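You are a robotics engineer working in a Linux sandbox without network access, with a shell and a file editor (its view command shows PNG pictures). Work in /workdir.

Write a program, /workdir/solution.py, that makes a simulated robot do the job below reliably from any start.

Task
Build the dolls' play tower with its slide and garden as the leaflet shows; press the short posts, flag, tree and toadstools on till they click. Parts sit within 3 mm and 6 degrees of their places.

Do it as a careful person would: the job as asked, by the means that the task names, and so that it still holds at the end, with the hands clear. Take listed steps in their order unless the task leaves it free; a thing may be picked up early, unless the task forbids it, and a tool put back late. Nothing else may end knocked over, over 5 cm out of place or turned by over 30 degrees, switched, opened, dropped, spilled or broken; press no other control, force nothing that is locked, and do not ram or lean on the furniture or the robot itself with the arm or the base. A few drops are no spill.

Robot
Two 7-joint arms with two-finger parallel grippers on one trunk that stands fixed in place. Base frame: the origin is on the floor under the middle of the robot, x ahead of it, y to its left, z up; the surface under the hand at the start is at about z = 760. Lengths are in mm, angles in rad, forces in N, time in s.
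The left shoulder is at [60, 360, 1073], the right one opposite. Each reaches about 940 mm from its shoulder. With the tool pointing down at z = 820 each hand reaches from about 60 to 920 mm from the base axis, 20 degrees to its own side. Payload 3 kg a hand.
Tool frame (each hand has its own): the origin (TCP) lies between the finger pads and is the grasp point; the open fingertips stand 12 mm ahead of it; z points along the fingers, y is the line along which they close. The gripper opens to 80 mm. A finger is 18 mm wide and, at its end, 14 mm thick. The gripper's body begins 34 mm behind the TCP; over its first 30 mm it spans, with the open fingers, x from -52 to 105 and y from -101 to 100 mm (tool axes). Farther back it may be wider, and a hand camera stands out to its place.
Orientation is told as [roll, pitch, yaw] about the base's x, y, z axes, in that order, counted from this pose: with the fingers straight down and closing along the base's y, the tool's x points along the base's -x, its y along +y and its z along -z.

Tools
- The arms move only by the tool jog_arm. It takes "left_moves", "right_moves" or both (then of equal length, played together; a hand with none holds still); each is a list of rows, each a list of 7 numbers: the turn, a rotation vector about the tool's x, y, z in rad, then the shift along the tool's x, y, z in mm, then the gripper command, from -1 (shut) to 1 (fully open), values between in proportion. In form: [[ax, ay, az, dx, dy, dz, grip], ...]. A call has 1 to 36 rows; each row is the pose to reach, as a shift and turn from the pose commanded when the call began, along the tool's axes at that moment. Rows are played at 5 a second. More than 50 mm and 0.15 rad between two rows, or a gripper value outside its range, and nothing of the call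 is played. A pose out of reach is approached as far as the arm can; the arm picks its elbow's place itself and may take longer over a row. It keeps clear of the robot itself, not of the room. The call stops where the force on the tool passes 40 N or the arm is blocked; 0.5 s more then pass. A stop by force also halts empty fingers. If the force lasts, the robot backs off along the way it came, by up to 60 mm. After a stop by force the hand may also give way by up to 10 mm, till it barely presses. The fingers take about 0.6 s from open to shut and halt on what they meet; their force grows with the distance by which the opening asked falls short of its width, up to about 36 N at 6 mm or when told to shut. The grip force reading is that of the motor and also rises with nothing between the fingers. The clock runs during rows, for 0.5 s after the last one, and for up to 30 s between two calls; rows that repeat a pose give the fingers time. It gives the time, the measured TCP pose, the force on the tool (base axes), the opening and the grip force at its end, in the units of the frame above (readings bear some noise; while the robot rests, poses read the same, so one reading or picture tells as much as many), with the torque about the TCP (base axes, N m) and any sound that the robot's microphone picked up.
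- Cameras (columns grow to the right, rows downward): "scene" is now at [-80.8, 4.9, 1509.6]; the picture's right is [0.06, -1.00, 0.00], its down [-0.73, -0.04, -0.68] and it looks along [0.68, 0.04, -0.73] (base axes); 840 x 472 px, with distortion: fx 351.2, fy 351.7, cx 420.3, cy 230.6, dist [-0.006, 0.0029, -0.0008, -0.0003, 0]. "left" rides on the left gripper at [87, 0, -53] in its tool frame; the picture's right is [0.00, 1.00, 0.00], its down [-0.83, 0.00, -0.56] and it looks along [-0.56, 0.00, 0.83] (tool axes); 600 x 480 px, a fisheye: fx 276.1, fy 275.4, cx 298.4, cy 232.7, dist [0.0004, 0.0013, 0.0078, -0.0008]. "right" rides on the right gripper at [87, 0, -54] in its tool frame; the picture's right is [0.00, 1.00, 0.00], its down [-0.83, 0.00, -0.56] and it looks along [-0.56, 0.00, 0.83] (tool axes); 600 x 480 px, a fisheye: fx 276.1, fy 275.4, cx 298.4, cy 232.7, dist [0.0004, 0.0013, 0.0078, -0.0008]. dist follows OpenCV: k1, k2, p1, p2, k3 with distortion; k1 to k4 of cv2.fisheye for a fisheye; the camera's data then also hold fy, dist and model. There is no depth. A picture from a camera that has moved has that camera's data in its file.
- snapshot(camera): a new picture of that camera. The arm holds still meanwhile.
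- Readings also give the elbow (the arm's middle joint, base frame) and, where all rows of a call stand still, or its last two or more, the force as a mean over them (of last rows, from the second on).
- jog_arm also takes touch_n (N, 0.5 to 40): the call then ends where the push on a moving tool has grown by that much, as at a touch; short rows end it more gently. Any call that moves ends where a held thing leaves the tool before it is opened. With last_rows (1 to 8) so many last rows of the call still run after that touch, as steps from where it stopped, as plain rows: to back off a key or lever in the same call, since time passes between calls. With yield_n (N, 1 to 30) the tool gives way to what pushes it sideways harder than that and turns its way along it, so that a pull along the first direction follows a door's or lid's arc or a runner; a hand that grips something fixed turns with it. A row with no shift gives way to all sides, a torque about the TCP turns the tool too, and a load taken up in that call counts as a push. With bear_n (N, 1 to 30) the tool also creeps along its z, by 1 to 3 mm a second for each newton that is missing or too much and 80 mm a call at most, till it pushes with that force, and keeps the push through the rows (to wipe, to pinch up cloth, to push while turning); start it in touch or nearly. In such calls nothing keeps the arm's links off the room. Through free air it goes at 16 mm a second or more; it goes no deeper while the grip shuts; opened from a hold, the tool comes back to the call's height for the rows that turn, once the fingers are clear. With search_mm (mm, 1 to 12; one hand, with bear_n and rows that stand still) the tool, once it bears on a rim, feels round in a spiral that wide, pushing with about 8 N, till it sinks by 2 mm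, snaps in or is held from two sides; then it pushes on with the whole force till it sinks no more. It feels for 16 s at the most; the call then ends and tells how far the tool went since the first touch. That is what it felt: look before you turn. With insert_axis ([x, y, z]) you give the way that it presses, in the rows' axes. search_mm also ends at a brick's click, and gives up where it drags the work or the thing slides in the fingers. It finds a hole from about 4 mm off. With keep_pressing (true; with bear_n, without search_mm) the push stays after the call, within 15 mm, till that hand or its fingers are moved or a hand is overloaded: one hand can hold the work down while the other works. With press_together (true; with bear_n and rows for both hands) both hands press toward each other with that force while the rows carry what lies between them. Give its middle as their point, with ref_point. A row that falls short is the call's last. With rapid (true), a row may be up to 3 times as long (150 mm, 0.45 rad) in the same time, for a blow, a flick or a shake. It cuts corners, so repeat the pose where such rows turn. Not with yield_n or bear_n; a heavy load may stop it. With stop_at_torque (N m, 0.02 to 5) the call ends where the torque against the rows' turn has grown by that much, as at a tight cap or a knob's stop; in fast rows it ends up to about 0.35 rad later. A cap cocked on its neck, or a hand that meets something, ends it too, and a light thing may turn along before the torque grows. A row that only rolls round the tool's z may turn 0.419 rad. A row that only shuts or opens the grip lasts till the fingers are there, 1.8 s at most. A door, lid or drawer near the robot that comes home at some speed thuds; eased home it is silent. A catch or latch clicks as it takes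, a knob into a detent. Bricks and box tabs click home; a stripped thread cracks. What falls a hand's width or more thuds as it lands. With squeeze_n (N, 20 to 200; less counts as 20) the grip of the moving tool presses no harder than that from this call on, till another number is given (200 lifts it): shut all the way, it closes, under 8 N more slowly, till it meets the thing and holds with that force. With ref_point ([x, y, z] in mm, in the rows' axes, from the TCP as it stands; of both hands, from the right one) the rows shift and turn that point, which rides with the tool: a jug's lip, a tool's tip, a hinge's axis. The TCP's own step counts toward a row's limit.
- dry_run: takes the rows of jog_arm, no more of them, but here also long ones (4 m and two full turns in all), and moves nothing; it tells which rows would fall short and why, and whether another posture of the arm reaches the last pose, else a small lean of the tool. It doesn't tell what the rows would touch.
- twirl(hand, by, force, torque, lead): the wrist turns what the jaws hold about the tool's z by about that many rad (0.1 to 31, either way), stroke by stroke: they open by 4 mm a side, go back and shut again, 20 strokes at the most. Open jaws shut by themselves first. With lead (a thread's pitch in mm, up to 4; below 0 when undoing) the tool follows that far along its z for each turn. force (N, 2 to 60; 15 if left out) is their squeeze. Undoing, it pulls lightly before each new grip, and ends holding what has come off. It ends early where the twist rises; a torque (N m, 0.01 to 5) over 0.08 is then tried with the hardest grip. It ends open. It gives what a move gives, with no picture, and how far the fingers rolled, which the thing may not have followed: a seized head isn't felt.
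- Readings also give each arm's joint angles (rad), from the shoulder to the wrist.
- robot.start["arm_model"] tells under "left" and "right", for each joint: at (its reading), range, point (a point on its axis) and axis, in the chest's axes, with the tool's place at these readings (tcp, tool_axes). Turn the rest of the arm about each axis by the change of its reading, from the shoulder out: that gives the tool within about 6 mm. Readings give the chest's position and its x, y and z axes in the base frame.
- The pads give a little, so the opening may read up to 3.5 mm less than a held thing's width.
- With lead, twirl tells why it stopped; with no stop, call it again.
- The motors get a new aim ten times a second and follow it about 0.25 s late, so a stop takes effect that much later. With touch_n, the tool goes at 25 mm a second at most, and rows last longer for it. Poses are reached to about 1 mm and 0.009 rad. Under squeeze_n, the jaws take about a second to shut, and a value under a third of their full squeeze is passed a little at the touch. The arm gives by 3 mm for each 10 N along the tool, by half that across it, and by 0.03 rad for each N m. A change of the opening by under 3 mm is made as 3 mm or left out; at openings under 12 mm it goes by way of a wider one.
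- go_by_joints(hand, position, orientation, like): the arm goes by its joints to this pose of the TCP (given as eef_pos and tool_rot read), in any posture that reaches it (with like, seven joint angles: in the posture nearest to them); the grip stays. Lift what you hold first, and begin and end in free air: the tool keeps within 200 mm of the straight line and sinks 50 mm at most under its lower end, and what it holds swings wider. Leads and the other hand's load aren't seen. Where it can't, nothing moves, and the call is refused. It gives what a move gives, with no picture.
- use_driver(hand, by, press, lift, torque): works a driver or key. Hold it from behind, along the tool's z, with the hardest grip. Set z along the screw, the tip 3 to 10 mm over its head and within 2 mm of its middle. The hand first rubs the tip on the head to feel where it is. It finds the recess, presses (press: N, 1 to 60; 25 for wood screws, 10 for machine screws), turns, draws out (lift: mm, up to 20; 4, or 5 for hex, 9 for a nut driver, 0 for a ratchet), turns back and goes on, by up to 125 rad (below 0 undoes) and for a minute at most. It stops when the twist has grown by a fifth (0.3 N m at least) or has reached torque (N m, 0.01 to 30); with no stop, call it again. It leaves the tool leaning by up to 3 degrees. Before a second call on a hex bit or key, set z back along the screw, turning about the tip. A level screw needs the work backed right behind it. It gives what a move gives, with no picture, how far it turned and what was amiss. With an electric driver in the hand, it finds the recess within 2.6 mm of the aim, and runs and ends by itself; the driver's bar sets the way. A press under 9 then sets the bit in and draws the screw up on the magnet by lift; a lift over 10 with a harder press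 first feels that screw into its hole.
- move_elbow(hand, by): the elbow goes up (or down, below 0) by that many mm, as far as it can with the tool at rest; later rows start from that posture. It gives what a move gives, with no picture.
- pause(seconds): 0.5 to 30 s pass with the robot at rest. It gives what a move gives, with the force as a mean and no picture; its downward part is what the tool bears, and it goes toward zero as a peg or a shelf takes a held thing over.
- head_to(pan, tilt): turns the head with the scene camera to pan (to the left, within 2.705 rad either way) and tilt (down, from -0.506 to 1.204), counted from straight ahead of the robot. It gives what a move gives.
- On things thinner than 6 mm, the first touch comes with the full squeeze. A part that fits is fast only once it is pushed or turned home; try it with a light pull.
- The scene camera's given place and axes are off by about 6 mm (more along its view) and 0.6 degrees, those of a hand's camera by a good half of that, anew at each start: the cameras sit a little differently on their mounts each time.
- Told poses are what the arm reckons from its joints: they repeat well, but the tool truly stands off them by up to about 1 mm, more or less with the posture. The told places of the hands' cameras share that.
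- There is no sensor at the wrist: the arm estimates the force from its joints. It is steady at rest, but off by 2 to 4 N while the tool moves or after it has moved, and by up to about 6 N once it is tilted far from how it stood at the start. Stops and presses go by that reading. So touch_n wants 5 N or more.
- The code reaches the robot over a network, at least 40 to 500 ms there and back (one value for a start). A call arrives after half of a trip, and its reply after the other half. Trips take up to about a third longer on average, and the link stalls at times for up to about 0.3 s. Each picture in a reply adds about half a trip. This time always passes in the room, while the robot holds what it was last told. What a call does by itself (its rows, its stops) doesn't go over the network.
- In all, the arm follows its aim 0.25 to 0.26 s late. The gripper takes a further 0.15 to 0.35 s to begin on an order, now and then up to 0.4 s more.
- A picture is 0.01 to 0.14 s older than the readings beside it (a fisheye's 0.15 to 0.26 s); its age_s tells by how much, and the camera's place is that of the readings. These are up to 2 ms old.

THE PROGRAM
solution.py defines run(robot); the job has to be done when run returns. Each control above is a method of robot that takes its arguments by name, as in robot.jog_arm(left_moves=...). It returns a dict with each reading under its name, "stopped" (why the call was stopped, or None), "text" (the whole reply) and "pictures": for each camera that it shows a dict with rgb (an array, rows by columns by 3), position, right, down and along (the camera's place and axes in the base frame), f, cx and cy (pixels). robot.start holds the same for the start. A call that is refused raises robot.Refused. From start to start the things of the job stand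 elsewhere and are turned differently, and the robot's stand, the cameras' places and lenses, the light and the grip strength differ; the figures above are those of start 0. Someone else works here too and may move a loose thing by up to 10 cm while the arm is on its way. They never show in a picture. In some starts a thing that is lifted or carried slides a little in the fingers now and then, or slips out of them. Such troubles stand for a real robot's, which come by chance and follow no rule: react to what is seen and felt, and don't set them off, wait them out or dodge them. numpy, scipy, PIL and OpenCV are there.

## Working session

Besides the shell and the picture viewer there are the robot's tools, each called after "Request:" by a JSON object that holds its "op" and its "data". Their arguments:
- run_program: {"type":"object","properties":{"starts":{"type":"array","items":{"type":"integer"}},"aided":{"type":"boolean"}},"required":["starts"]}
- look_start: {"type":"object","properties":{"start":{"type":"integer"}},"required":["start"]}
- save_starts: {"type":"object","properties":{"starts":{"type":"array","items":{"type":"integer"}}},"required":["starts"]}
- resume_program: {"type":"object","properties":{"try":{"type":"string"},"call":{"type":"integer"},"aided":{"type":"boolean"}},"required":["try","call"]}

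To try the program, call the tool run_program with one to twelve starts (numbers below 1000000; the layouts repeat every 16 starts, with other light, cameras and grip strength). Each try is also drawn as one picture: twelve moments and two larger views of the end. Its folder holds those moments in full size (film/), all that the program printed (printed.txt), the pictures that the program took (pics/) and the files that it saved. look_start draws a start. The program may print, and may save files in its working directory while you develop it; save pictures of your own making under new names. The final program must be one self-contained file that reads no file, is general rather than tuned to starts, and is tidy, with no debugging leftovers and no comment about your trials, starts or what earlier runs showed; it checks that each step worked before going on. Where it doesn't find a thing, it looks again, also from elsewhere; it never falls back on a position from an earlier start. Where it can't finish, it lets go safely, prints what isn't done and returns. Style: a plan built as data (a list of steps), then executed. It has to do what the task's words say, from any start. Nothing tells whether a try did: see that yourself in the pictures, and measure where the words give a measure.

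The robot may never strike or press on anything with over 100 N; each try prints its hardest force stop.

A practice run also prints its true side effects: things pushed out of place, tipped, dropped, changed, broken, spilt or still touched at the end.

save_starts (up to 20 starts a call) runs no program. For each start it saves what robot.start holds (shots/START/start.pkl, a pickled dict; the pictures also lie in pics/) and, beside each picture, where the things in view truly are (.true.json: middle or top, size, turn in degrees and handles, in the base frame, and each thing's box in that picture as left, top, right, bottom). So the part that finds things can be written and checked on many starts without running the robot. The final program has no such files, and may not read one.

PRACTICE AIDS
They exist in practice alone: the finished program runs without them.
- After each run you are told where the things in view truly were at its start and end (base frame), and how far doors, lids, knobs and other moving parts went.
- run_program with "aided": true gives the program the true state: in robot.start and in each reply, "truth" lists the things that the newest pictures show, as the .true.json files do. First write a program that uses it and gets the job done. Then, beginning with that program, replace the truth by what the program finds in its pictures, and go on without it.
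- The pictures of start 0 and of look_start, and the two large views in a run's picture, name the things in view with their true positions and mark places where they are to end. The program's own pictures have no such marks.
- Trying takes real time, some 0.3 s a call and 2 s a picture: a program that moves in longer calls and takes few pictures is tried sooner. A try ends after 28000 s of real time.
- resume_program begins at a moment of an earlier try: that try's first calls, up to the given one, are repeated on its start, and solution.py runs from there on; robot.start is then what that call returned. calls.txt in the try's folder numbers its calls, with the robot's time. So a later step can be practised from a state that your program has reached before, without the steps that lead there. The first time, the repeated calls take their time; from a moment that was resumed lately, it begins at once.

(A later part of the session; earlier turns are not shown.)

```bash
cd /workdir; cat src/d_arm.py src/f_planner.py
```

```text
# ---------------------------------------------------------------------------
# The arms
# ---------------------------------------------------------------------------

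FULL_OPENING = 80.0
WRIST_BACK, WRIST_OFFSET = 207.0, 88.0
UPPER_ARM, FOREARM = 326.6, 392.8
SHORTEST_STRETCH, LONGEST_STRETCH = 220.0, 708.0
SPIN_RANGE = (-201 * DEG, 112 * DEG)
LEAST_BEND = 45 * DEG         # between the fingers and the line from the shoulder to the wrist
GREATEST_SWIVEL = 28 * DEG    # of the elbow from its highest place
PARKED_HAND, PARKED_FOREARM = (380, 520), (170, 400)      # ahead and to the arm's own side
ARM_GAP = 270.0               # from the wrist to the other arm's parked forearm
GIVE = 0.55                   # mm for each newton
GUARD = 9.0                   # the force at which a move near things ends
TOUCHED, OVERLOADED, LEFT_THE_TOOL = "changed by as much as was asked", "passed its limit", "left the tool"


@cache
def hand_boxes(opening):
    """The hand as (lowest corner, highest corner) of boxes in the tool's frame, each mirrored in y; pads first."""
    inner = opening / 2
    return np.array([
        [(-9, inner, -7), (9, inner + 14, 12)],
        [(-10, inner + 1, -15), (10, inner + 19, -7)],
        [(-11, inner + 3, -34), (11, inner + 26, -15)],
        [(-22, -103, -75), (22, 103, -34)],
        [(-32, -103, -112), (32, 103, -75)],
        [(-53, -17, -85), (-20, 17, -44)],
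        [(75, -15, -88), (112, 15, -46)],
        [(20, -15, -105), (100, 15, -80)],
        [(-46, -90, -160), (46, 90, -112)],
        [(-48, -48, -270), (48, 48, -160)],
    ], np.float32)


# The dark pads as they show with the fingers wide open.
OPEN_PADS = [Shape([box((-9.3, 9.9), (side * 40.55, side * 49.1), (-5.5, 8.5))]) for side in (1, -1)]


def hand_in_view(opening):
    """The fingers and the palm, which hide a part of each picture."""
    pieces = [box(*corners.T) for corners in hand_boxes(opening)[:4]]
    return Shape(pieces + [piece * [1, -1, 1] for piece in pieces[:3]], 200)


class Trouble(Exception):
    """A move or a check that did not work."""


class Changed(Trouble):
    """Something is no longer where it was."""


class Arm:
    """One arm with its gripper and camera: what it can reach, and the calls that move it."""

    def __init__(self, robot, name):
        self.robot, self.name = robot, name
        self.side = 1 if name == "left" else -1
        self.shoulder = np.add(robot.start["chest position"], robot.start["arm_model"][name]["point"][1])
        self.clicks = 0
        self._read(robot.start)
        self.opening = FULL_OPENING
        self.camera = inverse(self.pose) @ told_pose(robot.start["pictures"][name])
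        self.mount = np.eye(4)
        self.white_balance = white_balance(robot.start["pictures"][name])
        self.failures = []        # the tool's poses at which something did not work

    def _read(self, reply):
        self.reply = reply
        self.pose = shift(*reply[f"{self.name}_eef_pos"])
        self.pose[:3, :3] = Rotation.from_euler("xyz", reply[f"{self.name}_tool_rot"]).as_matrix() @ FINGERS_DOWN[:3, :3]
        self.width = reply[f"{self.name}_width"]
        self.force = np.array(reply[f"{self.name}_ft_force"], float)
        self.elbow = np.array(reply[f"{self.name}_elbow"], float)
        self.clicks += any(sound in str(reply.get("heard")) for sound in ("snap", "click"))
        if reply.get("heard"):
            trace("heard", reply["heard"])

    def _inward(self, position, axis):
        """The direction across the tool's axis in which the wrist joins the forearm."""
        toward = self.shoulder - position + WRIST_BACK * axis
        return unit(toward - axis * (toward @ axis))

    def wrist(self, pose):
        position, axis = pose[:3, 3], pose[:3, 2]
        return position - WRIST_BACK * axis + WRIST_OFFSET * self._inward(position, axis)

    def stretch(self, pose):
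        return float(np.linalg.norm(self.wrist(pose) - self.shoulder))

    def spin(self, pose):
        """About the angle of the last joint, counted alike for both arms."""
        inward = self._inward(pose[:3, 3], pose[:3, 2])
        middle = sum(SPIN_RANGE) / 2
        return wrap(self.side * math.atan2(inward @ pose[:3, 1], inward @ pose[:3, 0]) - middle) + middle

    def posed(self, position, axis, spin):
        """The tool's pose with this position, direction and angle of the last joint."""
        inward = self._inward(position, axis)
        pose = shift(*position)
        pose[:3, :3] = np.column_stack([inward, np.cross(axis, inward), axis])
        return pose @ turn(z=-self.side * spin)

    def gap_to_other(self, pose):
        x, y, _ = apply(pose, -UP * WRIST_BACK)
        return math.dist((x, -self.side * y), PARKED_FOREARM)

    def reaches(self, pose):
        return (SHORTEST_STRETCH < self.stretch(pose) < LONGEST_STRETCH and SPIN_RANGE[0] < self.spin(pose) < SPIN_RANGE[1]
                and pose[:3, 2] @ unit(apply(pose, -UP * WRIST_BACK) - self.shoulder) < math.cos(LEAST_BEND)
                and self.gap_to_other(pose) > ARM_GAP)

    def drawn_in(self, pose):
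        """The pose, moved level toward the shoulder or away from it as far as is needed to reach it."""
        offset = self.wrist(pose) - self.shoulder
        least, most = (math.sqrt(max(span ** 2 - offset[2] ** 2, 0)) for span in (SHORTEST_STRETCH + 100, LONGEST_STRETCH - 2))
        return shift(*unit(offset[:2]) * np.clip(np.linalg.norm(offset[:2]), least, most) - offset[:2]) @ pose

    def forearm(self, pose):
        """Points along the forearm, from the wrist on, with the elbow up."""
        wrist = self.wrist(pose)
        span = np.linalg.norm(self.shoulder - wrist)
        along = (self.shoulder - wrist) / span
        cosine = min((FOREARM ** 2 + span ** 2 - UPPER_ARM ** 2) / (2 * FOREARM * span), 1)
        direction = cosine * along + 0.5 * math.sqrt(1 - cosine ** 2) * unit(UP - along * along[2])
        return wrist + np.outer([0, 70, 140, 210], direction)

    def between(self, start, goal, share):
        """The pose a share of the way from start to goal that keeps the last joint in its range."""
        spins = self.spin(start), self.spin(goal)
        if angle_between(start, goal) < 0.3 and abs(spins[1] - spins[0]) < math.pi:
            return blend(start, goal, share)
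        position, axis, spin = (a + (b - a) * share for a, b in ((start[:3, 3], goal[:3, 3]), (start[:3, 2], goal[:3, 2]), spins))
        return self.posed(position, unit(axis), spin)

    def through(self, waypoints, step, angle=0.14):
        """Poses through the waypoints, with the first of them, no farther apart than step and angle."""
        poses = waypoints[:1]
        for start, goal in zip(waypoints, waypoints[1:]):
            count, leg = math.ceil(max(distance(start, goal) / step, 1)), None
            while not leg or max(map(angle_between, leg, leg[1:])) > angle:
                leg = [self.between(start, goal, share) for share in np.linspace(0, 1, count + 1)]
                count += 1 + count // 8
            if distance(start, goal) > 0.01 or angle_between(start, goal) > 1e-4:
                poses += leg[1:]
        return poses

    def outlook(self, target, distance_off, spin, tilt):
        """The tool's pose from which the camera looks at the target, as nearly as the arm reaches."""
        toward = target - self.shoulder
        pose = turn(z=math.atan2(toward[1], toward[0]) + self.side * spin) @ turn(y=tilt) @ FINGERS_DOWN
        pose[:3, 3] = target - apply(pose @ self.camera, UP * distance_off)
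        return self.drawn_in(pose)

    def _rows(self, poses):
        steps = [inverse(self.pose) @ pose for pose in poses]
        return [[*map(float, rotation_vector(step)), *map(float, step[:3, 3]), self.opening / 40 - 1] for step in steps]

    def _order(self, control, **arguments):
        try:
            self._read(control(**arguments))
        except self.robot.Refused as refusal:
            raise Trouble(f"refused: {refusal}") from refusal

    def play(self, poses, **options):
        """Plays the poses as rows. Gives the reason if the arm stopped on the way."""
        for first in range(0, len(poses), 36):
            if first:
                self.expect(poses[first - 1])
            self._order(self.robot.jog_arm, **{f"{self.name}_moves": self._rows(poses[first:first + 36])}, **options)
            if self.reply["stopped"]:
                return self.reply["stopped"]
        return None

    def raise_elbow(self):
        """Brings an elbow that has sunk to one side up again, where the reach and the room are reckoned for it."""
        along = unit(self.wrist(self.pose) - self.shoulder)
        out, up = (unit(way - along * (way @ along)) for way in (self.elbow - self.shoulder, UP))
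        if out @ up < math.cos(GREATEST_SWIVEL):
            e0, p0 = self.elbow, self.pose; q0 = self.reply[f"{self.name}_joint angles"]  # dev
            self._order(self.robot.move_elbow, hand=self.name, by=300)
            trace("elbow", self.name, round(math.acos(out @ up) / DEG), e0.round(), self.elbow.round(), round(distance(p0, self.pose), 1), np.array(q0), np.array(self.reply[f"{self.name}_joint angles"]))

    def path(self, waypoints, step):
        """Rows through the waypoints, easing round each."""
        poses = []
        for start, goal in zip([self.pose] + waypoints, waypoints):
            leg = self.through([start, goal], step)[1:]
            poses += leg + leg[-1:]
        return poses + waypoints[-1:]

    def expect(self, goal):
        if distance(self.pose, goal) > 10 or angle_between(self.pose, goal) > 0.07:
            trace("short", distance(self.pose, goal), angle_between(self.pose, goal), self.reply["text"][-300:])
            raise Trouble("the arm fell short")

    def move(self, waypoints, step):
        stopped = self.play(self.path(waypoints, step))
        if stopped:
            raise Trouble(stopped)
        self.expect(waypoints[-1])

    def touch(self, poses, force):
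        """Plays the poses till the force has grown by so much. Tells whether it has."""
        stopped = self.play(poses, touch_n=force)
        if stopped and TOUCHED not in stopped and OVERLOADED not in stopped:
            raise Trouble(stopped)
        return bool(stopped)

    def ease(self, waypoints, step=20.0):
        """Moves near things, and gives up if something resists twice in the same place."""
        poses, touched = self.path(waypoints, step), []
        while self.touch(poses, GUARD) and distance(self.pose, waypoints[-1]) > 2:
            trace("touched", round(distance(waypoints[-1], self.pose), 1), self.force)
            if len(touched) > 2 or any(distance(place, self.pose) < 2 for place in touched):
                raise Trouble("the hand met something")
            touched.append(self.pose)
            poses = poses[min(range(len(poses)), key=lambda k: distance(poses[k], self.pose)):]
        self.expect(waypoints[-1])

    def push(self, way, force):
        """Goes slowly along a vector till the force has grown by so much. Tells whether it has."""
        return self.touch(self.path([shift(*way) @ self.pose], 1.0), force)

    def press(self, force):
        """Presses down from a touch, a little toward the shoulder, since the arm gives way outward under load."""
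        inward = unit((self.shoulder - self.pose[:3, 3]) * [1, 1, 0])
        missing = max(force - max(self.force[2], 0), 5)
        start, way = self.pose, (0.15 * inward - UP) * (GIVE * missing + 3)
        if not self.push(way, missing):
            # Rows count from the pose that was asked, which now lies beyond the one that the hand has.
            self.play([shift(*(self.pose - start)[:3, 3] - way) @ self.pose])

    def grip(self, opening):
        self.opening = float(np.clip(opening, 0, FULL_OPENING))
        self.play([self.pose] * 2)

    def look(self):
        view = View(self.robot.snapshot(camera=self.name)["pictures"][self.name], self)
        self.pose = view.tool = view.told @ inverse(self.camera)
        view.hand = hand_in_view(self.width)
        return view


# ---------------------------------------------------------------------------
# Choosing grips and ways
# ---------------------------------------------------------------------------

# The least gap that each of the hand's boxes keeps from other things.
BOX_GAPS = np.array([1.5, 2, 2, 3, 4, 4, 5, 5, 6, 8], np.float32)
# By how much those gaps may be cut where there is no other way.
SQUEEZE = 1.3
FOREARM_RADIUS = 70.0
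GREATEST_LEAN = 74 * DEG
TILTS = [0] + [sign * tilt for tilt in [*range(8, 57, 8), *range(60, 73, 4), 80, 90, *range(100, 175, 8)] for sign in (1, -1)] + [180]
# How far back along its fingers the hand stops to look before it takes a part and after it has let go.
STAND_OFF = shift(z=-45)
# How far a part rises plumb once it is free of what held it.
LIFT = 14.0
# By how much a part may lean more or less than planned when it is let go.
TOPPLE_MARGIN = 7 * DEG


def box_gaps(boxes, points):
    """The distance from each box, mirrored in y, to the nearest of the points."""
    points = points[(points[:, 2] < 45) & (np.abs(points[:, :2]) < 145).all(1)]
    x, y, z = points[:, 0], np.abs(points[:, 1]), points[:, 2]
    squares = sum(np.maximum(np.maximum(boxes[:, 0, k, None] - along, along - boxes[:, 1, k, None]), 0) ** 2
                  for k, along in enumerate((x, y, z)))
    return np.sqrt(squares.min(1, initial=900))


def in_frame(pose, points):
    return (points - pose[:3, 3].astype(np.float32)) @ pose[:3, :3].astype(np.float32)


@cache
def swept_boxes(opening, closing=0.0):
    """The hand's boxes with all the room that they pass through on the way in, and as each finger closes by so much."""
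    boxes = hand_boxes(opening).copy()
    boxes[:, 0, 2] = -400
    boxes[:3, 0, 1] -= closing
    return boxes


@cache
def hand_corners(opening):
    corners = np.array([box(*corners.T) for corners in hand_boxes(opening)])
    return np.concatenate([corners, corners * [1, -1, 1]], axis=1)


@dataclass(eq=False)
class Grip:
    pinch: Pinch
    frame: np.ndarray         # at the pinch, with y from pad to pad, in the part's frame
    tool: np.ndarray          # in the part's frame
    opening: float
    cost: float


@cache
def grips(kind):
    """The ways in which the hand fits round a kind of part, simplest first."""
    found = []
    for pinch in kind.pinches:
        for yaw in pinch.yaws:
            for tilt in [tilt for tilt in TILTS if pinch.tilts[0] <= abs(tilt) <= pinch.tilts[1]]:
                for rank, back in enumerate(pinch.backs):
                    frame = shift(*pinch.point) @ turn(z=yaw * DEG)
                    tool = frame @ turn(y=tilt * DEG) @ FINGERS_DOWN @ shift(-pinch.corner * np.sign(tilt), 0, -back)
                    cost = pinch.cost + 0.6 * rank + min((tilt / 25) ** 2, 2 + abs(tilt) / 20)
                    grip = Grip(pinch, frame, tool, max(pinch.width + 11, 15.0), cost)
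                    points = in_frame(tool, kind.solid.surface.astype(np.float32))
                    if (box_gaps(swept_boxes(grip.opening), points).min() > 1
                            and box_gaps(hand_boxes(pinch.width + 1)[1:], points).min() > 0.5):
                        found.append(grip)
    return sorted(found, key=lambda grip: grip.cost)


def presses(kind):
    """The ways in which the fingertips can stand just over a kind of part to press on it."""
    height, opening = kind.head
    pinch = Pinch((0, 0, height), opening)
    frames = [shift(z=height + 5) @ turn(z=yaw) for yaw in (0, math.pi)]
    return [Grip(pinch, frame, frame @ turn(y=tilt * DEG) @ FINGERS_DOWN @ shift(z=-12), opening, (tilt / 8) ** 2)
            for frame in frames for tilt in TILTS[:7]]


@dataclass
class Reach:
    """One hand's way to hold a part where it lies, or where it is to lie."""
    arm: Arm
    grip: Grip
    part: np.ndarray
    tool: np.ndarray
    cost: float


@dataclass
class Move:
    """A part's way from where it lies to its seat, or to where it is set aside."""
    part: Thing
    take: Reach
    put: Reach
    cost: float
    travel: float             # how deep the part goes into what takes it
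    step: Step = None


class Planner:
    """Judges poses and ways of the hands among the things on the table, leaving out those that are handled."""

    def __init__(self, table, *handled, ahead=()):
        self.table = table
        self.points = table.obstacles(handled, ahead)
        self.crops, self.known = {}, {}

    def near(self, pose):
        """The obstacles and the clutter that a hand at about this pose could touch."""
        cell = tuple((pose[:3, 3] / 20).round())
        if cell not in self.crops:
            middle = np.array(cell) * 20
            self.crops[cell] = [points[(np.linalg.norm(points[:, :2] - middle[:2], axis=1) < 300) & (points[:, 2] > middle[2] - 90)]
                                for points in (self.points, self.table.clutter)]
        return self.crops[cell]

    def room(self, arm, pose, opening, swept=False):
        """By how much the hand and forearm stay clear of the kit and the surface, and of the clutter."""
        boxes = swept_boxes(opening, 4.0) if swept else hand_boxes(opening)
        corners = apply(pose, hand_corners(opening))
        above = (corners[..., 2] - self.table.floor(corners)).min(1) - BOX_GAPS
        if above.min() < -SQUEEZE:
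            return float(above.min()), 0.0
        forearm = arm.forearm(pose).astype(np.float32)
        rooms = []
        for points in self.near(pose):
            high = points[points[:, 2] > forearm[:, 2].min() - FOREARM_RADIUS - 25]
            to_forearm = np.linalg.norm(high[:, None] - forearm, axis=2).min(initial=forearm[:, 2].min() - self.table.height - 30)
            rooms.append(min((box_gaps(boxes, in_frame(pose, points)) - BOX_GAPS).min(), to_forearm - FOREARM_RADIUS))
        return float(min(rooms[0], above[2:].min(), above[:2].min() if above[:2].min() < 0 else math.inf)), float(rooms[1])

    def overhang(self, pose, opening):
        """How far the hand stands out low over the part of the table where other things are."""
        corners = apply(pose, hand_corners(opening)).reshape(-1, 3)
        lowness = np.clip((self.table.height + 270 - corners[:, 2]) / 120, 0, 1)
        return float(max((self.table.beyond_work(corners) * lowness).max(), 0))

    def strain(self, arm, pose, opening, lift, bound):
        """How awkward a pose is from which the hand rises straight by lift; infinite if that is over bound."""
        raised = shift(z=lift) @ pose
        if not all(map(arm.reaches, (pose, raised, pose @ STAND_OFF))):
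            return math.inf
        spin = arm.spin(pose)
        cost = ((max(abs(arm.stretch(raised) - 490) - 160, 0) / 40) ** 2 + 0.05 * abs(spin)
                + 3 * max(1 - min(spin - SPIN_RANGE[0], SPIN_RANGE[1] - spin) / 0.4, 0) ** 2
                + (max(self.overhang(pose, opening) - 20, 0) / 45) ** 2 + (max(-pose[2, 0] - 0.55, 0) / 0.07) ** 2
                + (max(ARM_GAP + 70 - arm.gap_to_other(pose), 0) / 35) ** 2
                + sum(3.0 for bad in arm.failures if distance(pose, bad) < 15 and angle_between(pose, bad) < 0.2))
        for at in (pose, raised):
            if cost >= bound:
                return math.inf
            room, to_clutter = self.room(arm, at, opening, swept=True)
            if room < -SQUEEZE:
                return math.inf
            cost += 0.5 * (max(7 - room, 0) / 4) ** 2 + 12 * max(-room, 0) + (max(12 - to_clutter, 0) / 4) ** 2
        return cost if cost < bound else math.inf

    def reach(self, arm, grip, kind, pose, lift, bound=math.inf, taking=False):
        """The least awkward way to hold a part at a pose with this grip, or None."""
        key = arm, grip, pose.tobytes(), lift
        best, tried = self.known.get(key, (None, 0.0))
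        if not best and tried < bound:
            tried, cant = bound, grip.pinch.cant * DEG * taking
            if not kind.folds and lean(pose) > 0.1:
                pose = pose @ turn(z=math.atan2(pose[2, 1], pose[2, 0]))
            for askew in (0, cant, -cant) if cant else (0,):
                for alike in [alike for alike in kind.turns if (pose @ alike @ grip.tool)[2, 2] < -math.cos(GREATEST_LEAN)]:
                    tool, extra = pose @ alike @ grip.tool @ turn(x=askew), 3.0 * (askew != 0)
                    cost = extra + self.strain(arm, tool, grip.opening, lift, (best.cost if best else bound) - extra)
                    if cost < math.inf:
                        best = Reach(arm, grip, pose @ alike, tool, cost)
            self.known[key] = best, tried
        return best if best and best.cost < bound else None

    def transfer(self, arms, part, target, travel, bound):
        """The best move under a bound of cost that brings a part to a pose in one grip, or None."""
        best, lift = None, self.table.depth(part) + LIFT
        for grip in grips(part.kind):
            for arm in arms:
                take = self.reach(arm, grip, part.kind, part.pose, lift, bound - grip.cost, taking=True)
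                put = take and self.reach(arm, grip, part.kind, target, travel + LIFT, bound - grip.cost - take.cost)
                if put:
                    best = Move(part, take, put, grip.cost + take.cost + put.cost, travel)
                    bound = best.cost
        return best

    def lay_outs(self, arms, part):
        """Yields moves that lay a part on the bare table, first those after which it rests most nearly upright."""
        kind, options = part.kind, {}
        for grip in grips(kind):
            for arm in arms:
                take = self.reach(arm, grip, kind, part.pose, self.table.depth(part) + LIFT, taking=True)
                for tilt in np.arange(-32, 66, 4) * DEG if take else []:
                    attitude = turn(y=-tilt) @ FINGERS_DOWN @ inverse(grip.tool)
                    options.setdefault(tuple(attitude[2, :3].round(2)), []).append((take, attitude))
        ranked = []
        for alike in options.values():
            leans = [lean(kind.toppled(turn(y=off) @ alike[0][1])) for off in (-TOPPLE_MARGIN, TOPPLE_MARGIN)]
            fall = abs(lean(alike[0][1]) - max(leans))
            ranked += [(take.cost + take.grip.cost + 12 * max(leans) + 6 * fall, take, attitude) for take, attitude in alike]
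        for merit, take, attitude in sorted(ranked, key=lambda option: option[0]):
            arm, grip, moves = take.arm, take.grip, []
            for cost, spot in self.table.free_spots(part)[:4]:
                for yaw in np.arange(8) * math.pi / 4:
                    pose = shift(*spot) @ turn(z=yaw) @ kind.grounded(attitude)
                    strain = self.strain(arm, pose @ grip.tool, grip.opening, LIFT, 12)
                    if strain < math.inf:
                        moves.append(Move(part, take, Reach(arm, grip, pose, pose @ grip.tool, strain), merit + cost + strain, 0.0))
            yield from sorted(moves, key=lambda move: move.cost)[:4]

    def grab(self, arms, part):
        """A way to get any portion of a part between the pads, so that it is drawn into line as they shut, or None."""
        points = apply(part.pose, part.kind.solid.surface).astype(np.float32)
        low, high, centre = points.min(0), points.max(0), points.mean(0)
        step, options = max(part.kind.solid.radius / 5, 7), []
        levels = {max(low[2] + 2, high[2] - depth) for depth in (36, 20, 8)}
        for yaw, tilt, level in product(np.arange(0, 360, 15) * DEG, np.array([-26, 0, 18, 32, 44]) * DEG, levels):
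            attitude = turn(z=yaw) @ turn(y=-tilt) @ FINGERS_DOWN
            height = level - apply(attitude, hand_corners(0)[0])[:, 2].min()
            for x, y in product(*(np.arange(low[k] - 28, high[k] + 29, step) for k in (0, 1))):
                tool = shift(x, y, height) @ attitude
                local = in_frame(tool, points)
                across = local[(np.abs(local[:, 0]) < 9) & (np.abs(local[:, 2] - 2.5) < 9.5)]
                for opening in (30.0, 55.0, FULL_OPENING):
                    between = across[np.abs(across[:, 1]) < opening / 2]
                    if (len(between) > 15 and (np.ptp(between[:, :2], axis=0) > (10, 3)).all()
                            and box_gaps(swept_boxes(opening), local).min() > 2.5):
                        middle = between.mean(0)
                        cost = (np.ptp(between[:, 1]) / 8 + abs(middle[0]) / 2 + abs(middle[1]) / 6 + max(middle[2] - 4, 0) / 2
                                + np.linalg.norm(apply(tool, middle) - centre) / 15)
                        options.append((cost, tool, opening))
                        break
        best, bound = None, 40.0
        for (cost, tool, opening), arm in product(sorted(options, key=lambda option: option[0]), arms):
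            strain = self.strain(arm, tool, opening, LIFT, bound - cost) if cost < bound else math.inf
            if strain < math.inf and all(self.room(arm, tool, shut)[0] > 0 for shut in range(0, int(opening), 20)):
                held = inverse(part.pose) @ tool
                best, bound = Reach(arm, Grip(None, held, held, opening, cost), part.pose, tool, strain), cost + strain
        return best

    @cached_property
    def tree(self):
        return cKDTree(np.vstack([self.points, self.table.clutter]))

    def least_room(self, arm, poses, opening, load):
        """The least room along the poses for the hand and for its load, given as points in the tool's frame."""
        least = math.inf
        for pose in poses:
            least = min(least, *self.room(arm, pose, opening))
            if load is not None:
                points = apply(pose, load)
                least = min(least, self.tree.query(points, distance_upper_bound=30)[0].min() - 2,
                            (points[:, 2] - self.table.floor(points)).min())
        return least

    def way_up(self, arm, pose, height, opening, load=None):
        """Waypoints from a pose up to a height, plumb or back along the fingers."""
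        rise = max(height - pose[2, 3], 0)
        ways = []
        for direction in (UP, -pose[:3, 2])[::1 if load is not None else -1]:
            poses = [shift(*direction * part / direction[2]) @ pose for part in np.linspace(0, rise, int(rise / 12) + 2)]
            way = [within for within in poses if arm.reaches(within)][-1:] + [arm.drawn_in(poses[-1])] * (not arm.reaches(poses[-1]))
            room = self.least_room(arm, arm.through([pose] + way, 12)[1:], opening, load) - 50 * (not arm.reaches(way[-1]))
            ways.append((room, way))
            if room > 3:
                break
        return max(ways, key=lambda pair: pair[0])[1]

    def way_out(self, arm, pose, rise, opening, load=None):
        """Waypoints from a pose up by rise or more, to where there is room all round."""
        for height in pose[2, 3] + rise + np.arange(0, 76, 15):
            way = self.way_up(arm, pose, height, opening, load)
            if self.least_room(arm, way[-1:], opening, load) > 10:
                break
        return way

    def route(self, arm, goal, opening, load=None):
        """Waypoints up from where the hand is, across and down to the goal."""
        lowest = max(arm.pose[2, 3], goal[2, 3])
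        for height in np.arange(lowest, max(lowest + 1, self.table.height + 480), 20):
            up, down = (self.way_up(arm, end, height, opening, load) for end in (arm.pose, goal))
            corners = [up[-1], arm.drawn_in(up[-1]), arm.drawn_in(down[-1]), down[-1]]
            across = arm.through(corners, 25)
            overhangs = [self.overhang(pose, opening) for pose in across]
            if (max(overhangs) < max(overhangs[0], overhangs[-1], 25) + 10 and all(map(arm.reaches, across[1:]))
                    and all(self.least_room(arm, [pose], opening, load) > 16 for pose in across)):
                return up + corners[1:3] + down[::-1] + [goal]
        raise Trouble("there is no free way for the hand")
```

```bash
cd /workdir; cat src/g_survey.py; cat src/i_builder.py
```

```text
# ---------------------------------------------------------------------------
# Moving about and looking
# ---------------------------------------------------------------------------

# Views round a place: the spin and tilt of the hand (degrees) and the camera's distance.
CALIBRATION_VIEWS = [(0, 0, 260), (75, 25, 215), (0, -18, 290), (-85, 5, 250), (-170, 32, 200), (-170, 0, 250)]
SEARCH_VIEWS = [(75, 0, 210), (0, 5, 210), (-85, 0, 210), (-170, 10, 210)]
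# Where the hands look out from, ahead and to their own side: at first, and if that was not enough.
LOOKOUTS, MORE_LOOKOUTS = [(540, 330), (620, 110)], [(760, 330), (420, 200)]
# Where a hand looks at a tray from: ahead of its middle, to the hand's own side and above the table.
TRAY_VIEWS = [(-100, -30, 220), (-30, 110, 290), (120, 90, 290), (90, -40, 220)]
# With more parts missing than this, the survey is made afresh.
FEW_PARTS = 3
# The pictures tell the table's height no better than this; within it, the told height holds.
HEIGHT_DOUBT = 3.5
# How far the tool may truly stand from its told pose.
POSTURE_SLACK = (0.6, 0.6, 0.6, 0.0015, 0.0015, 0.0015)


class Surveyor:
    """Moves the hands freely and keeps the table's state up to date."""

    def __init__(self, robot):
        self.arms = [Arm(robot, "left"), Arm(robot, "right")]
        self.table = Table()
        self.hold = None

    def upright(self, arm, x, y, height):
        """The pose with the fingers down at a height above the table, as nearly as the arm reaches."""
        return arm.drawn_in(arm.posed(np.array([x, y, self.table.height + height]), -UP, 0.0))

    def travel(self, arm, goal):
        """Takes a hand, with what it holds, to a pose in free air."""
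        hold = self.hold
        arm.raise_elbow()
        if hold and hold.arm is arm:
            arm.move(Planner(self.table, hold.part).route(arm, goal, hold.width, hold.load), 30)
        else:
            arm.move(Planner(self.table).route(arm, goal, arm.opening), 38)
        arm.raise_elbow()

    def look(self, arm):
        view = arm.look()
        if self.hold:
            self.hold.part.pose = self.hold.pose
        return view

    def glance(self, arm, pose):
        """A view from a pose, or from as near to it as the hand gets."""
        planner = Planner(self.table)
        for _ in range(12):
            if min(planner.room(arm, pose, FULL_OPENING)) > 20 + 40 * bool(self.hold):
                break
            pose = arm.drawn_in(shift(z=20) @ pose)
        with suppress(Trouble):
            self.travel(arm, pose)
        return self.look(arm)

    def look_round(self, arm, place, outlooks):
        self.call_up(arm)
        return [self.glance(arm, arm.outlook(place, away, spin * DEG, tilt * DEG)) for spin, tilt, away in outlooks]

    def park(self, arm):
        rest = self.upright(arm, PARKED_HAND[0], arm.side * PARKED_HAND[1], 340)
        if distance(arm.pose, rest) > 20:
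            self.travel(arm, rest)

    def call_up(self, arm):
        """Gets the other hand out of the way."""
        for other in self.arms:
            if other is not arm:
                self.park(other)

    def nearest_arm(self, place):
        return self.hold.arm if self.hold else min(self.arms, key=lambda arm: np.linalg.norm(arm.shoulder - place))

    def look_out(self, lookouts):
        views = []
        for x, y in lookouts:
            for arm in sorted(self.arms, key=lambda arm: -abs(arm.pose[1, 3])):
                if abs(y) < 250:
                    self.call_up(arm)
                views.append(self.glance(arm, self.upright(arm, x, arm.side * y, 330)))
        return views

    def find_base(self, find, views):
        """Lets a function find the plate or the trays in the views, adding more views if it does not."""
        if not find(views):
            views += self.look_out(MORE_LOOKOUTS)
            find(views)

    def calibrate(self, arm, views):
        """Finds how the camera really sits on the hand, from the finger pads and the plate in these views."""
        table = self.table
        for leeway, reaches in ((3.0, (20, 12, 6, 3)), (0.02, (4, 3, 2))):
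            plate, mount = table.level(table.plate.pose), arm.mount
            sights = table.sights(views, PLATE, plate)
            pads = [(view, pad, "dark", []) for view in views for pad in OPEN_PADS]

            def poses_at(values):
                camera, moved = arm.camera @ mount @ nudge(values[:6]), varied(PLATE, plate, values[6:12])
                slack = dict(zip(views, values[12:].reshape(-1, 6)))
                seen = {view: inverse(view.tool @ nudge(slack[view]) @ camera) @ moved for view in views}
                return [seen[sight[0]] for sight in sights] + [inverse(camera)] * len(pads)

            sigmas = (3, 3, 4, 0.007, 0.007, 0.007) + (8, 8, leeway, 0.001, 0.001, 0.05) + POSTURE_SLACK * len(views)
            result = fit(sights + pads, poses_at, sigmas, reaches)
            if result.share < 0.65:
                raise Trouble("the views of the plate do not agree")
            arm.mount = mount @ nudge(result.values[:6])
            table.plate.pose = varied(PLATE, plate, result.values[6:12])
            if abs(result.values[8]) > HEIGHT_DOUBT:
                table.height = table.plate.pose[2, 3]
        trace(arm.name, arm.mount[:3, 3], rotation_vector(arm.mount) / DEG, round(result.share, 2), table.plate.pose[:3, 3])

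    def view_tray(self, tray):
        (x, y, _), arm = tray.middle, self.nearest_arm(tray.middle)
        self.call_up(arm)
        views = [self.glance(arm, self.upright(arm, x + ahead, y + arm.side * outward, height))
                 for ahead, outward, height in TRAY_VIEWS]
        self.table.measure_tray(views, tray)
        return views

    def take_stock(self, tray_views):
        """Adds the parts of the kit that show best on the trays, clear of the rims."""
        table = self.table
        for kind, _ in KIT:
            found = [(result.score, pose) for tray, views in tray_views.items()
                     for pose, result in table.search(views, kind, tray.covers) if tray.outside(pose[:3, 3]) < -10]
            for _, pose in sorted(found, key=lambda option: -option[0]):
                if table.missing(kind) and not table.overlaps(kind, pose):
                    table.parts.append(Thing(kind, pose))

    def survey(self):
        """Finds the plate, the trays, the parts and what stands round them."""
        table, views = self.table, self.look_out(LOOKOUTS)
        self.find_base(table.find_plate, views)
        if not table.plate:
            raise Trouble("the plate is not to be seen")
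        for arm in self.arms:
            views += self.look_round(arm, table.plate.middle, CALIBRATION_VIEWS)
            self.calibrate(arm, views[-len(CALIBRATION_VIEWS):])
        self.find_base(table.find_trays, views)
        tray_views = {tray: self.view_tray(tray) for tray in sorted(table.trays, key=lambda tray: tray.middle[1])}
        self.take_stock(tray_views)
        views = sum(tray_views.values(), views)
        table.map_clutter(views)
        table.map_bare_spots(views)
        table.holders = [(part.kind, part.pose) for part in table.parts if part.kind.holder]

    def prepare(self):
        """Surveys the table, afresh if the views do not agree or much is missing. The rest counts as lost."""
        for attempts_left in (2, 1, 0):
            self.table = table = Table()
            try:
                self.survey()
                if sum(table.missing(kind) for kind, _ in KIT) <= FEW_PARTS:
                    break
            except Trouble as trouble:
                if not attempts_left:
                    raise
                print(f"survey: {trouble}")
        for kind, _ in KIT:
            table.parts += [Thing(kind, shift(*table.plate.middle[:2], 0), lost=True) for _ in range(table.missing(kind))]

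    def search_at(self, place):
        views = self.look_round(self.nearest_arm(place), place, SEARCH_VIEWS)
        for view in views:
            view.narrow_white = True
        for tray in self.table.trays:
            if tray.outside(place) < 40:
                self.table.measure_tray(views, tray)
        return views

    def seek(self, thing, place, tried):
        """Looks for a lost thing round a place, and more closely where there is a sign of it. Gives the views if it is found."""
        table = self.table
        views = self.search_at(place)
        pose, result = table.fitted(views, thing.kind, thing.pose, without=thing)
        if result.sure and table.accept(thing, pose, result):
            trace("still there", thing.kind.name)
            return views
        if thing is table.plate:
            return any(table.accept(thing, *found) for found in table.search(views, PLATE)) and views
        if not thing.kind.pale:
            for pose, result in table.search(views, thing.kind, around(place, 200), without=thing):
                if result.sure and result.share > 0.75 and table.accept(thing, pose, result):
                    trace("upright", thing.kind.name, pose[:3, 3], round(result.share, 2))
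                    return views
        for spot in table.clues(views, thing, place):
            if all(np.linalg.norm(spot - other) > 15 for other in tried):
                tried.append(spot)
                close = views if np.linalg.norm((spot - place)[:2]) < 45 else self.search_at(spot)
                if table.locate(close, thing, spot):
                    return close
        return None

    def find(self, thing):
        """Looks for a lost thing round its last place, then over the rest of the work, and last for a faint sign where it was."""
        table, tried = self.table, []
        sides = [table.plate.middle + offset for offset in ([-220, 170, 0], [-220, -170, 0], [130, 0, 0])]
        places = [base.middle for base in table.trays + [table.plate]] + sides
        thing.searches += 1
        for x, y, _ in [thing.middle] + sorted(places, key=lambda place: np.linalg.norm(place - thing.middle)):
            views = self.seek(thing, np.array([x, y, table.height + 20]), tried)
            if views:
                with suppress(Changed):
                    table.review(views[1], self.others(thing))
                return
        views = self.search_at(np.array([*thing.middle[:2], table.height + 20]))
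        pose, result = table.fitted(views, thing.kind, thing.pose, without=thing)
        trace("faint", thing.kind.name, round(result.share, 2), round(result.filled, 2), round(result.matched))
        if result.faint:
            table.accept(thing, pose, result)

    def others(self, *without):
        """The things on the table, but for these and what is held."""
        return [thing for thing in self.table.things if thing not in without and not (self.hold and thing is self.hold.part)]


# ---------------------------------------------------------------------------
# Carrying out the plan
# ---------------------------------------------------------------------------

DETOUR_COST = 3.5
AWKWARD_COST, WORST_COST = 35.0, 60.0
ATTEMPTS = 16
REPAIRS = 2
OVERVIEWS = [(0, -10, 260), (75, 0, 260), (-85, 0, 260), (-170, 5, 260)]


class Stuck(Exception):
    """The job cannot go on."""


class Builder(Handler):
    """Chooses the moves for each step and sees them through."""

    def loose(self, kind=None):
        return [part for part in self.table.parts if not (part.step or part.lost) and kind in (None, part.kind)]

    def in_the_way(self, step):
        return [part for part in self.others() if part in self.loose() and self.table.blocks(part, step)]

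    def next_step(self, kind):
        return next(step for step in self.open_steps() if step.kind is kind)

    def open_steps(self):
        return [step for step in PLAN if not any(part.step is step for part in self.table.parts)]

    def set_aside(self, part, bound, away_from=None):
        """The best move that stands a part where it can be taken to its seat later, or None."""
        table, best, steps, step = self.table, None, self.open_steps(), self.next_step(part.kind)
        now, later = Planner(table, part), Planner(table, part, ahead=steps[:steps.index(step)])
        for cost, stand, depth in table.stands(part):
            if distance(stand, part.pose) < 15 or (away_from is not None and distance(stand, away_from) < 140):
                continue
            move = now.transfer(self.arms, part, stand, depth, bound - cost)
            onward = move and later.transfer(self.arms, Thing(part.kind, stand), table.seat(step), step.travel,
                                             bound - cost - move.cost)
            if onward:
                best = move
                best.cost = bound = cost + move.cost + onward.cost
        return best

    def forward(self, part, step, bound):
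        """The best move that brings a part to its seat, or else to a stand on the way there, or None."""
        move = Planner(self.table, part).transfer(self.arms, part, self.table.seat(step), step.travel, bound)
        if move:
            move.step, bound = step, move.cost
        return bound > DETOUR_COST and self.set_aside(part, bound - DETOUR_COST) or move

    def make_way(self, part, step, bound):
        """The best move that sets aside another part which is in the way of this one, or None."""
        best, seat = None, self.table.seat(step)
        for other in self.loose():
            if other is not part and min(distance(other.pose, part.pose), distance(other.pose, seat)) < 140:
                freed = Planner(self.table, part, other).transfer(self.arms, part, seat, step.travel, bound)
                move = freed and self.set_aside(other, bound - freed.cost, part.pose)
                if move:
                    best = move
                    best.cost = bound = move.cost + freed.cost
        return best

    def lay_out(self, part, step):
        """The move that lays a part in the open, righted as far as may be and so that it can be taken on, or None."""
        planner = Planner(self.table, part)
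        moves = list(islice(planner.lay_outs(self.arms, part), 8))
        for move in moves:
            if self.forward(Thing(part.kind, self.table.settled(part.kind, move.put.part)), step, AWKWARD_COST):
                return move
        if moves:
            return moves[0]
        take = planner.grab(self.arms, part)
        if take:
            return Move(part, take, None, take.cost, 0.0)
        gaps = {other: part.kind.solid.gap(apply(inverse(part.pose) @ other.pose, other.kind.solid.surface)).min()
                for other in self.loose() if other is not part}
        neighbours = sorted((other for other in gaps if gaps[other] < 40), key=gaps.get)
        return next(filter(None, (self.set_aside(other, WORST_COST, part.pose) for other in neighbours)), None)

    def next_move(self, step):
        """The move that does the step, or one that leads up to it."""
        best, bound, parts = None, WORST_COST, self.in_the_way(step)
        for part in parts:
            if len(parts) > 1 or part.kind is not step.kind:
                move = self.set_aside(part, AWKWARD_COST, self.table.seat(step)) or self.lay_out(part, self.next_step(part.kind))
                if move:
                    return move
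        parts = [part for part in parts if part.kind is step.kind] or self.loose(step.kind)
        for plan, extra in ((self.forward, 0), (self.make_way, DETOUR_COST)):
            for part in parts:
                move = bound > extra and plan(part, step, bound - extra)
                if move:
                    best, bound = move, move.cost + (0 if move.step else DETOUR_COST)
        for part in parts:
            if bound > AWKWARD_COST and (not best or lean(part.pose) > 0.1 and not part.laid_out):
                best = self.lay_out(part, step) or best
        if not best:
            for part in parts:
                part.lost = True
            raise Trouble("no hand can bring the part to its place")
        return best

    def onward_move(self, step):
        """The move that brings the held part to its seat or else aside, in the grip that it has now, or None."""
        table, hold = self.table, self.hold
        part, best, bound = hold.part, None, WORST_COST
        goals = [(DETOUR_COST + 6 + cost, stand, depth, None) for cost, stand, depth in table.stands(part) if hold.setbacks < HOPELESS]
        if part.kind is step.kind and hold.setbacks < HOPELESS - 1 and not self.in_the_way(step):
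            goals.insert(0, (0.0, table.seat(step), step.travel, step))
        planner, grip = Planner(table, part), replace(hold.grip, tool=inverse(hold.inside))
        for cost, goal, travel, its_step in goals:
            put = planner.reach(hold.arm, grip, part.kind, goal, travel + LIFT, bound - cost)
            if put:
                bound = cost + put.cost
                best = Move(part, None, put, bound, travel, its_step)
        return best

    def find_lost(self, kind):
        """Looks once for each thing that has gone missing, and again for those that are needed now."""
        for thing in sorted(self.table.things, key=lambda thing: (thing.kind is not PLATE, thing.kind is not kind)):
            needed = thing.kind is PLATE or (thing.kind is kind and not self.loose(kind))
            while thing.lost and (thing.kind is PLATE or not self.hold) and thing.searches < (2 if needed else 1):
                self.find(thing)
        if self.table.plate.lost or not (self.hold or self.loose(kind)):
            raise Stuck(f"the {PLATE.name if self.table.plate.lost else kind.name} is not to be found")

    def advance(self, step):
        """Does the next thing that the step needs."""
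        self.find_lost(step.kind)
        seated = [part for part in self.loose(step.kind) if self.table.sits(part, step)]
        if self.hold:
            move = self.onward_move(step)
            trace("=>", move and move.step and move.step.name, move and round(move.cost, 1))
            self.place(move) if move else self.lay_down()
        elif not seated:
            move = self.next_move(step)
            trace("==", move.part.kind.name, move.step and move.step.name, move.take.arm.name, round(math.acos(-move.take.tool[2, 2]) / DEG), move.put and round(math.acos(-move.put.tool[2, 2]) / DEG), move.put and move.take.grip.pinch.point, round(move.cost, 1))
            self.pick(move.part, move.take) if move.put else self.snatch(move.part, move.take)
            self.lift()
            self.place(move) if move.put else self.lay_down()
        else:
            part = seated[0]
            for _ in range(2):
                if step.clicks and not part.clicked:
                    self.press_home(part, step)
            part.step, part.pose = step, aligned(part.kind, self.table.seat(step), part.pose)
        self.aim = None

    def carry_out(self, step):
        for _ in range(ATTEMPTS):
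            if step not in self.open_steps():
                return
            try:
                self.advance(step)
            except Trouble as trouble:
                print(f"{step.name}: {trouble}")
                trace("TROUBLE", trouble)
                with suppress(Trouble):
                    self.recover(trouble)
        if step in self.open_steps():
            raise Stuck(f"{step.name} did not work")

    def inspect(self):
        """Looks at the tower from all round and opens again the steps whose parts are out of place and within reach."""
        table = self.table
        middle = table.plate.middle + 70 * UP
        arm = self.nearest_arm(middle)
        views = self.look_round(arm, middle, OVERVIEWS)
        built = [part for part in table.parts if part.step]
        covered = [SANDPIT] + [part.step.host for part in built]
        with suppress(Changed):
            for part, sits in self.verdicts(views, [(part, part.step) for part in built if part.kind not in covered]).items():
                if not sits:
                    with suppress(Trouble):
                        self.check_seat(part, part.step, arm, views)

    def build(self):
        """Carries out the plan, going back to any step that an inspection opens again."""
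        for count, step in enumerate(PLAN, 1):
            self.carry_out(step)
            for _ in range(REPAIRS * step.inspected):
                self.inspect()
                undone = [step for step in self.open_steps() if step in PLAN[:count]]
                if not undone:
                    break
                for again in undone:
                    self.carry_out(again)

    def finish(self):
        """Lets go of what is held and takes the hands clear."""
        with suppress(Trouble):
            if self.hold:
                self.lay_down()
        for arm in sorted(self.arms, key=lambda arm: -abs(arm.pose[1, 3])):
            with suppress(Trouble):
                self.park(arm)


def run(robot):
    builder = Builder(robot)
    try:
        builder.prepare()
        builder.build()
    except (Trouble, Stuck) as trouble:
        print(f"Stopped: {trouble}")
    builder.finish()
    undone = [step.name for step in builder.open_steps()]
    print(f"Not done: {', '.join(undone)}" if undone else "The play tower is built.")
```

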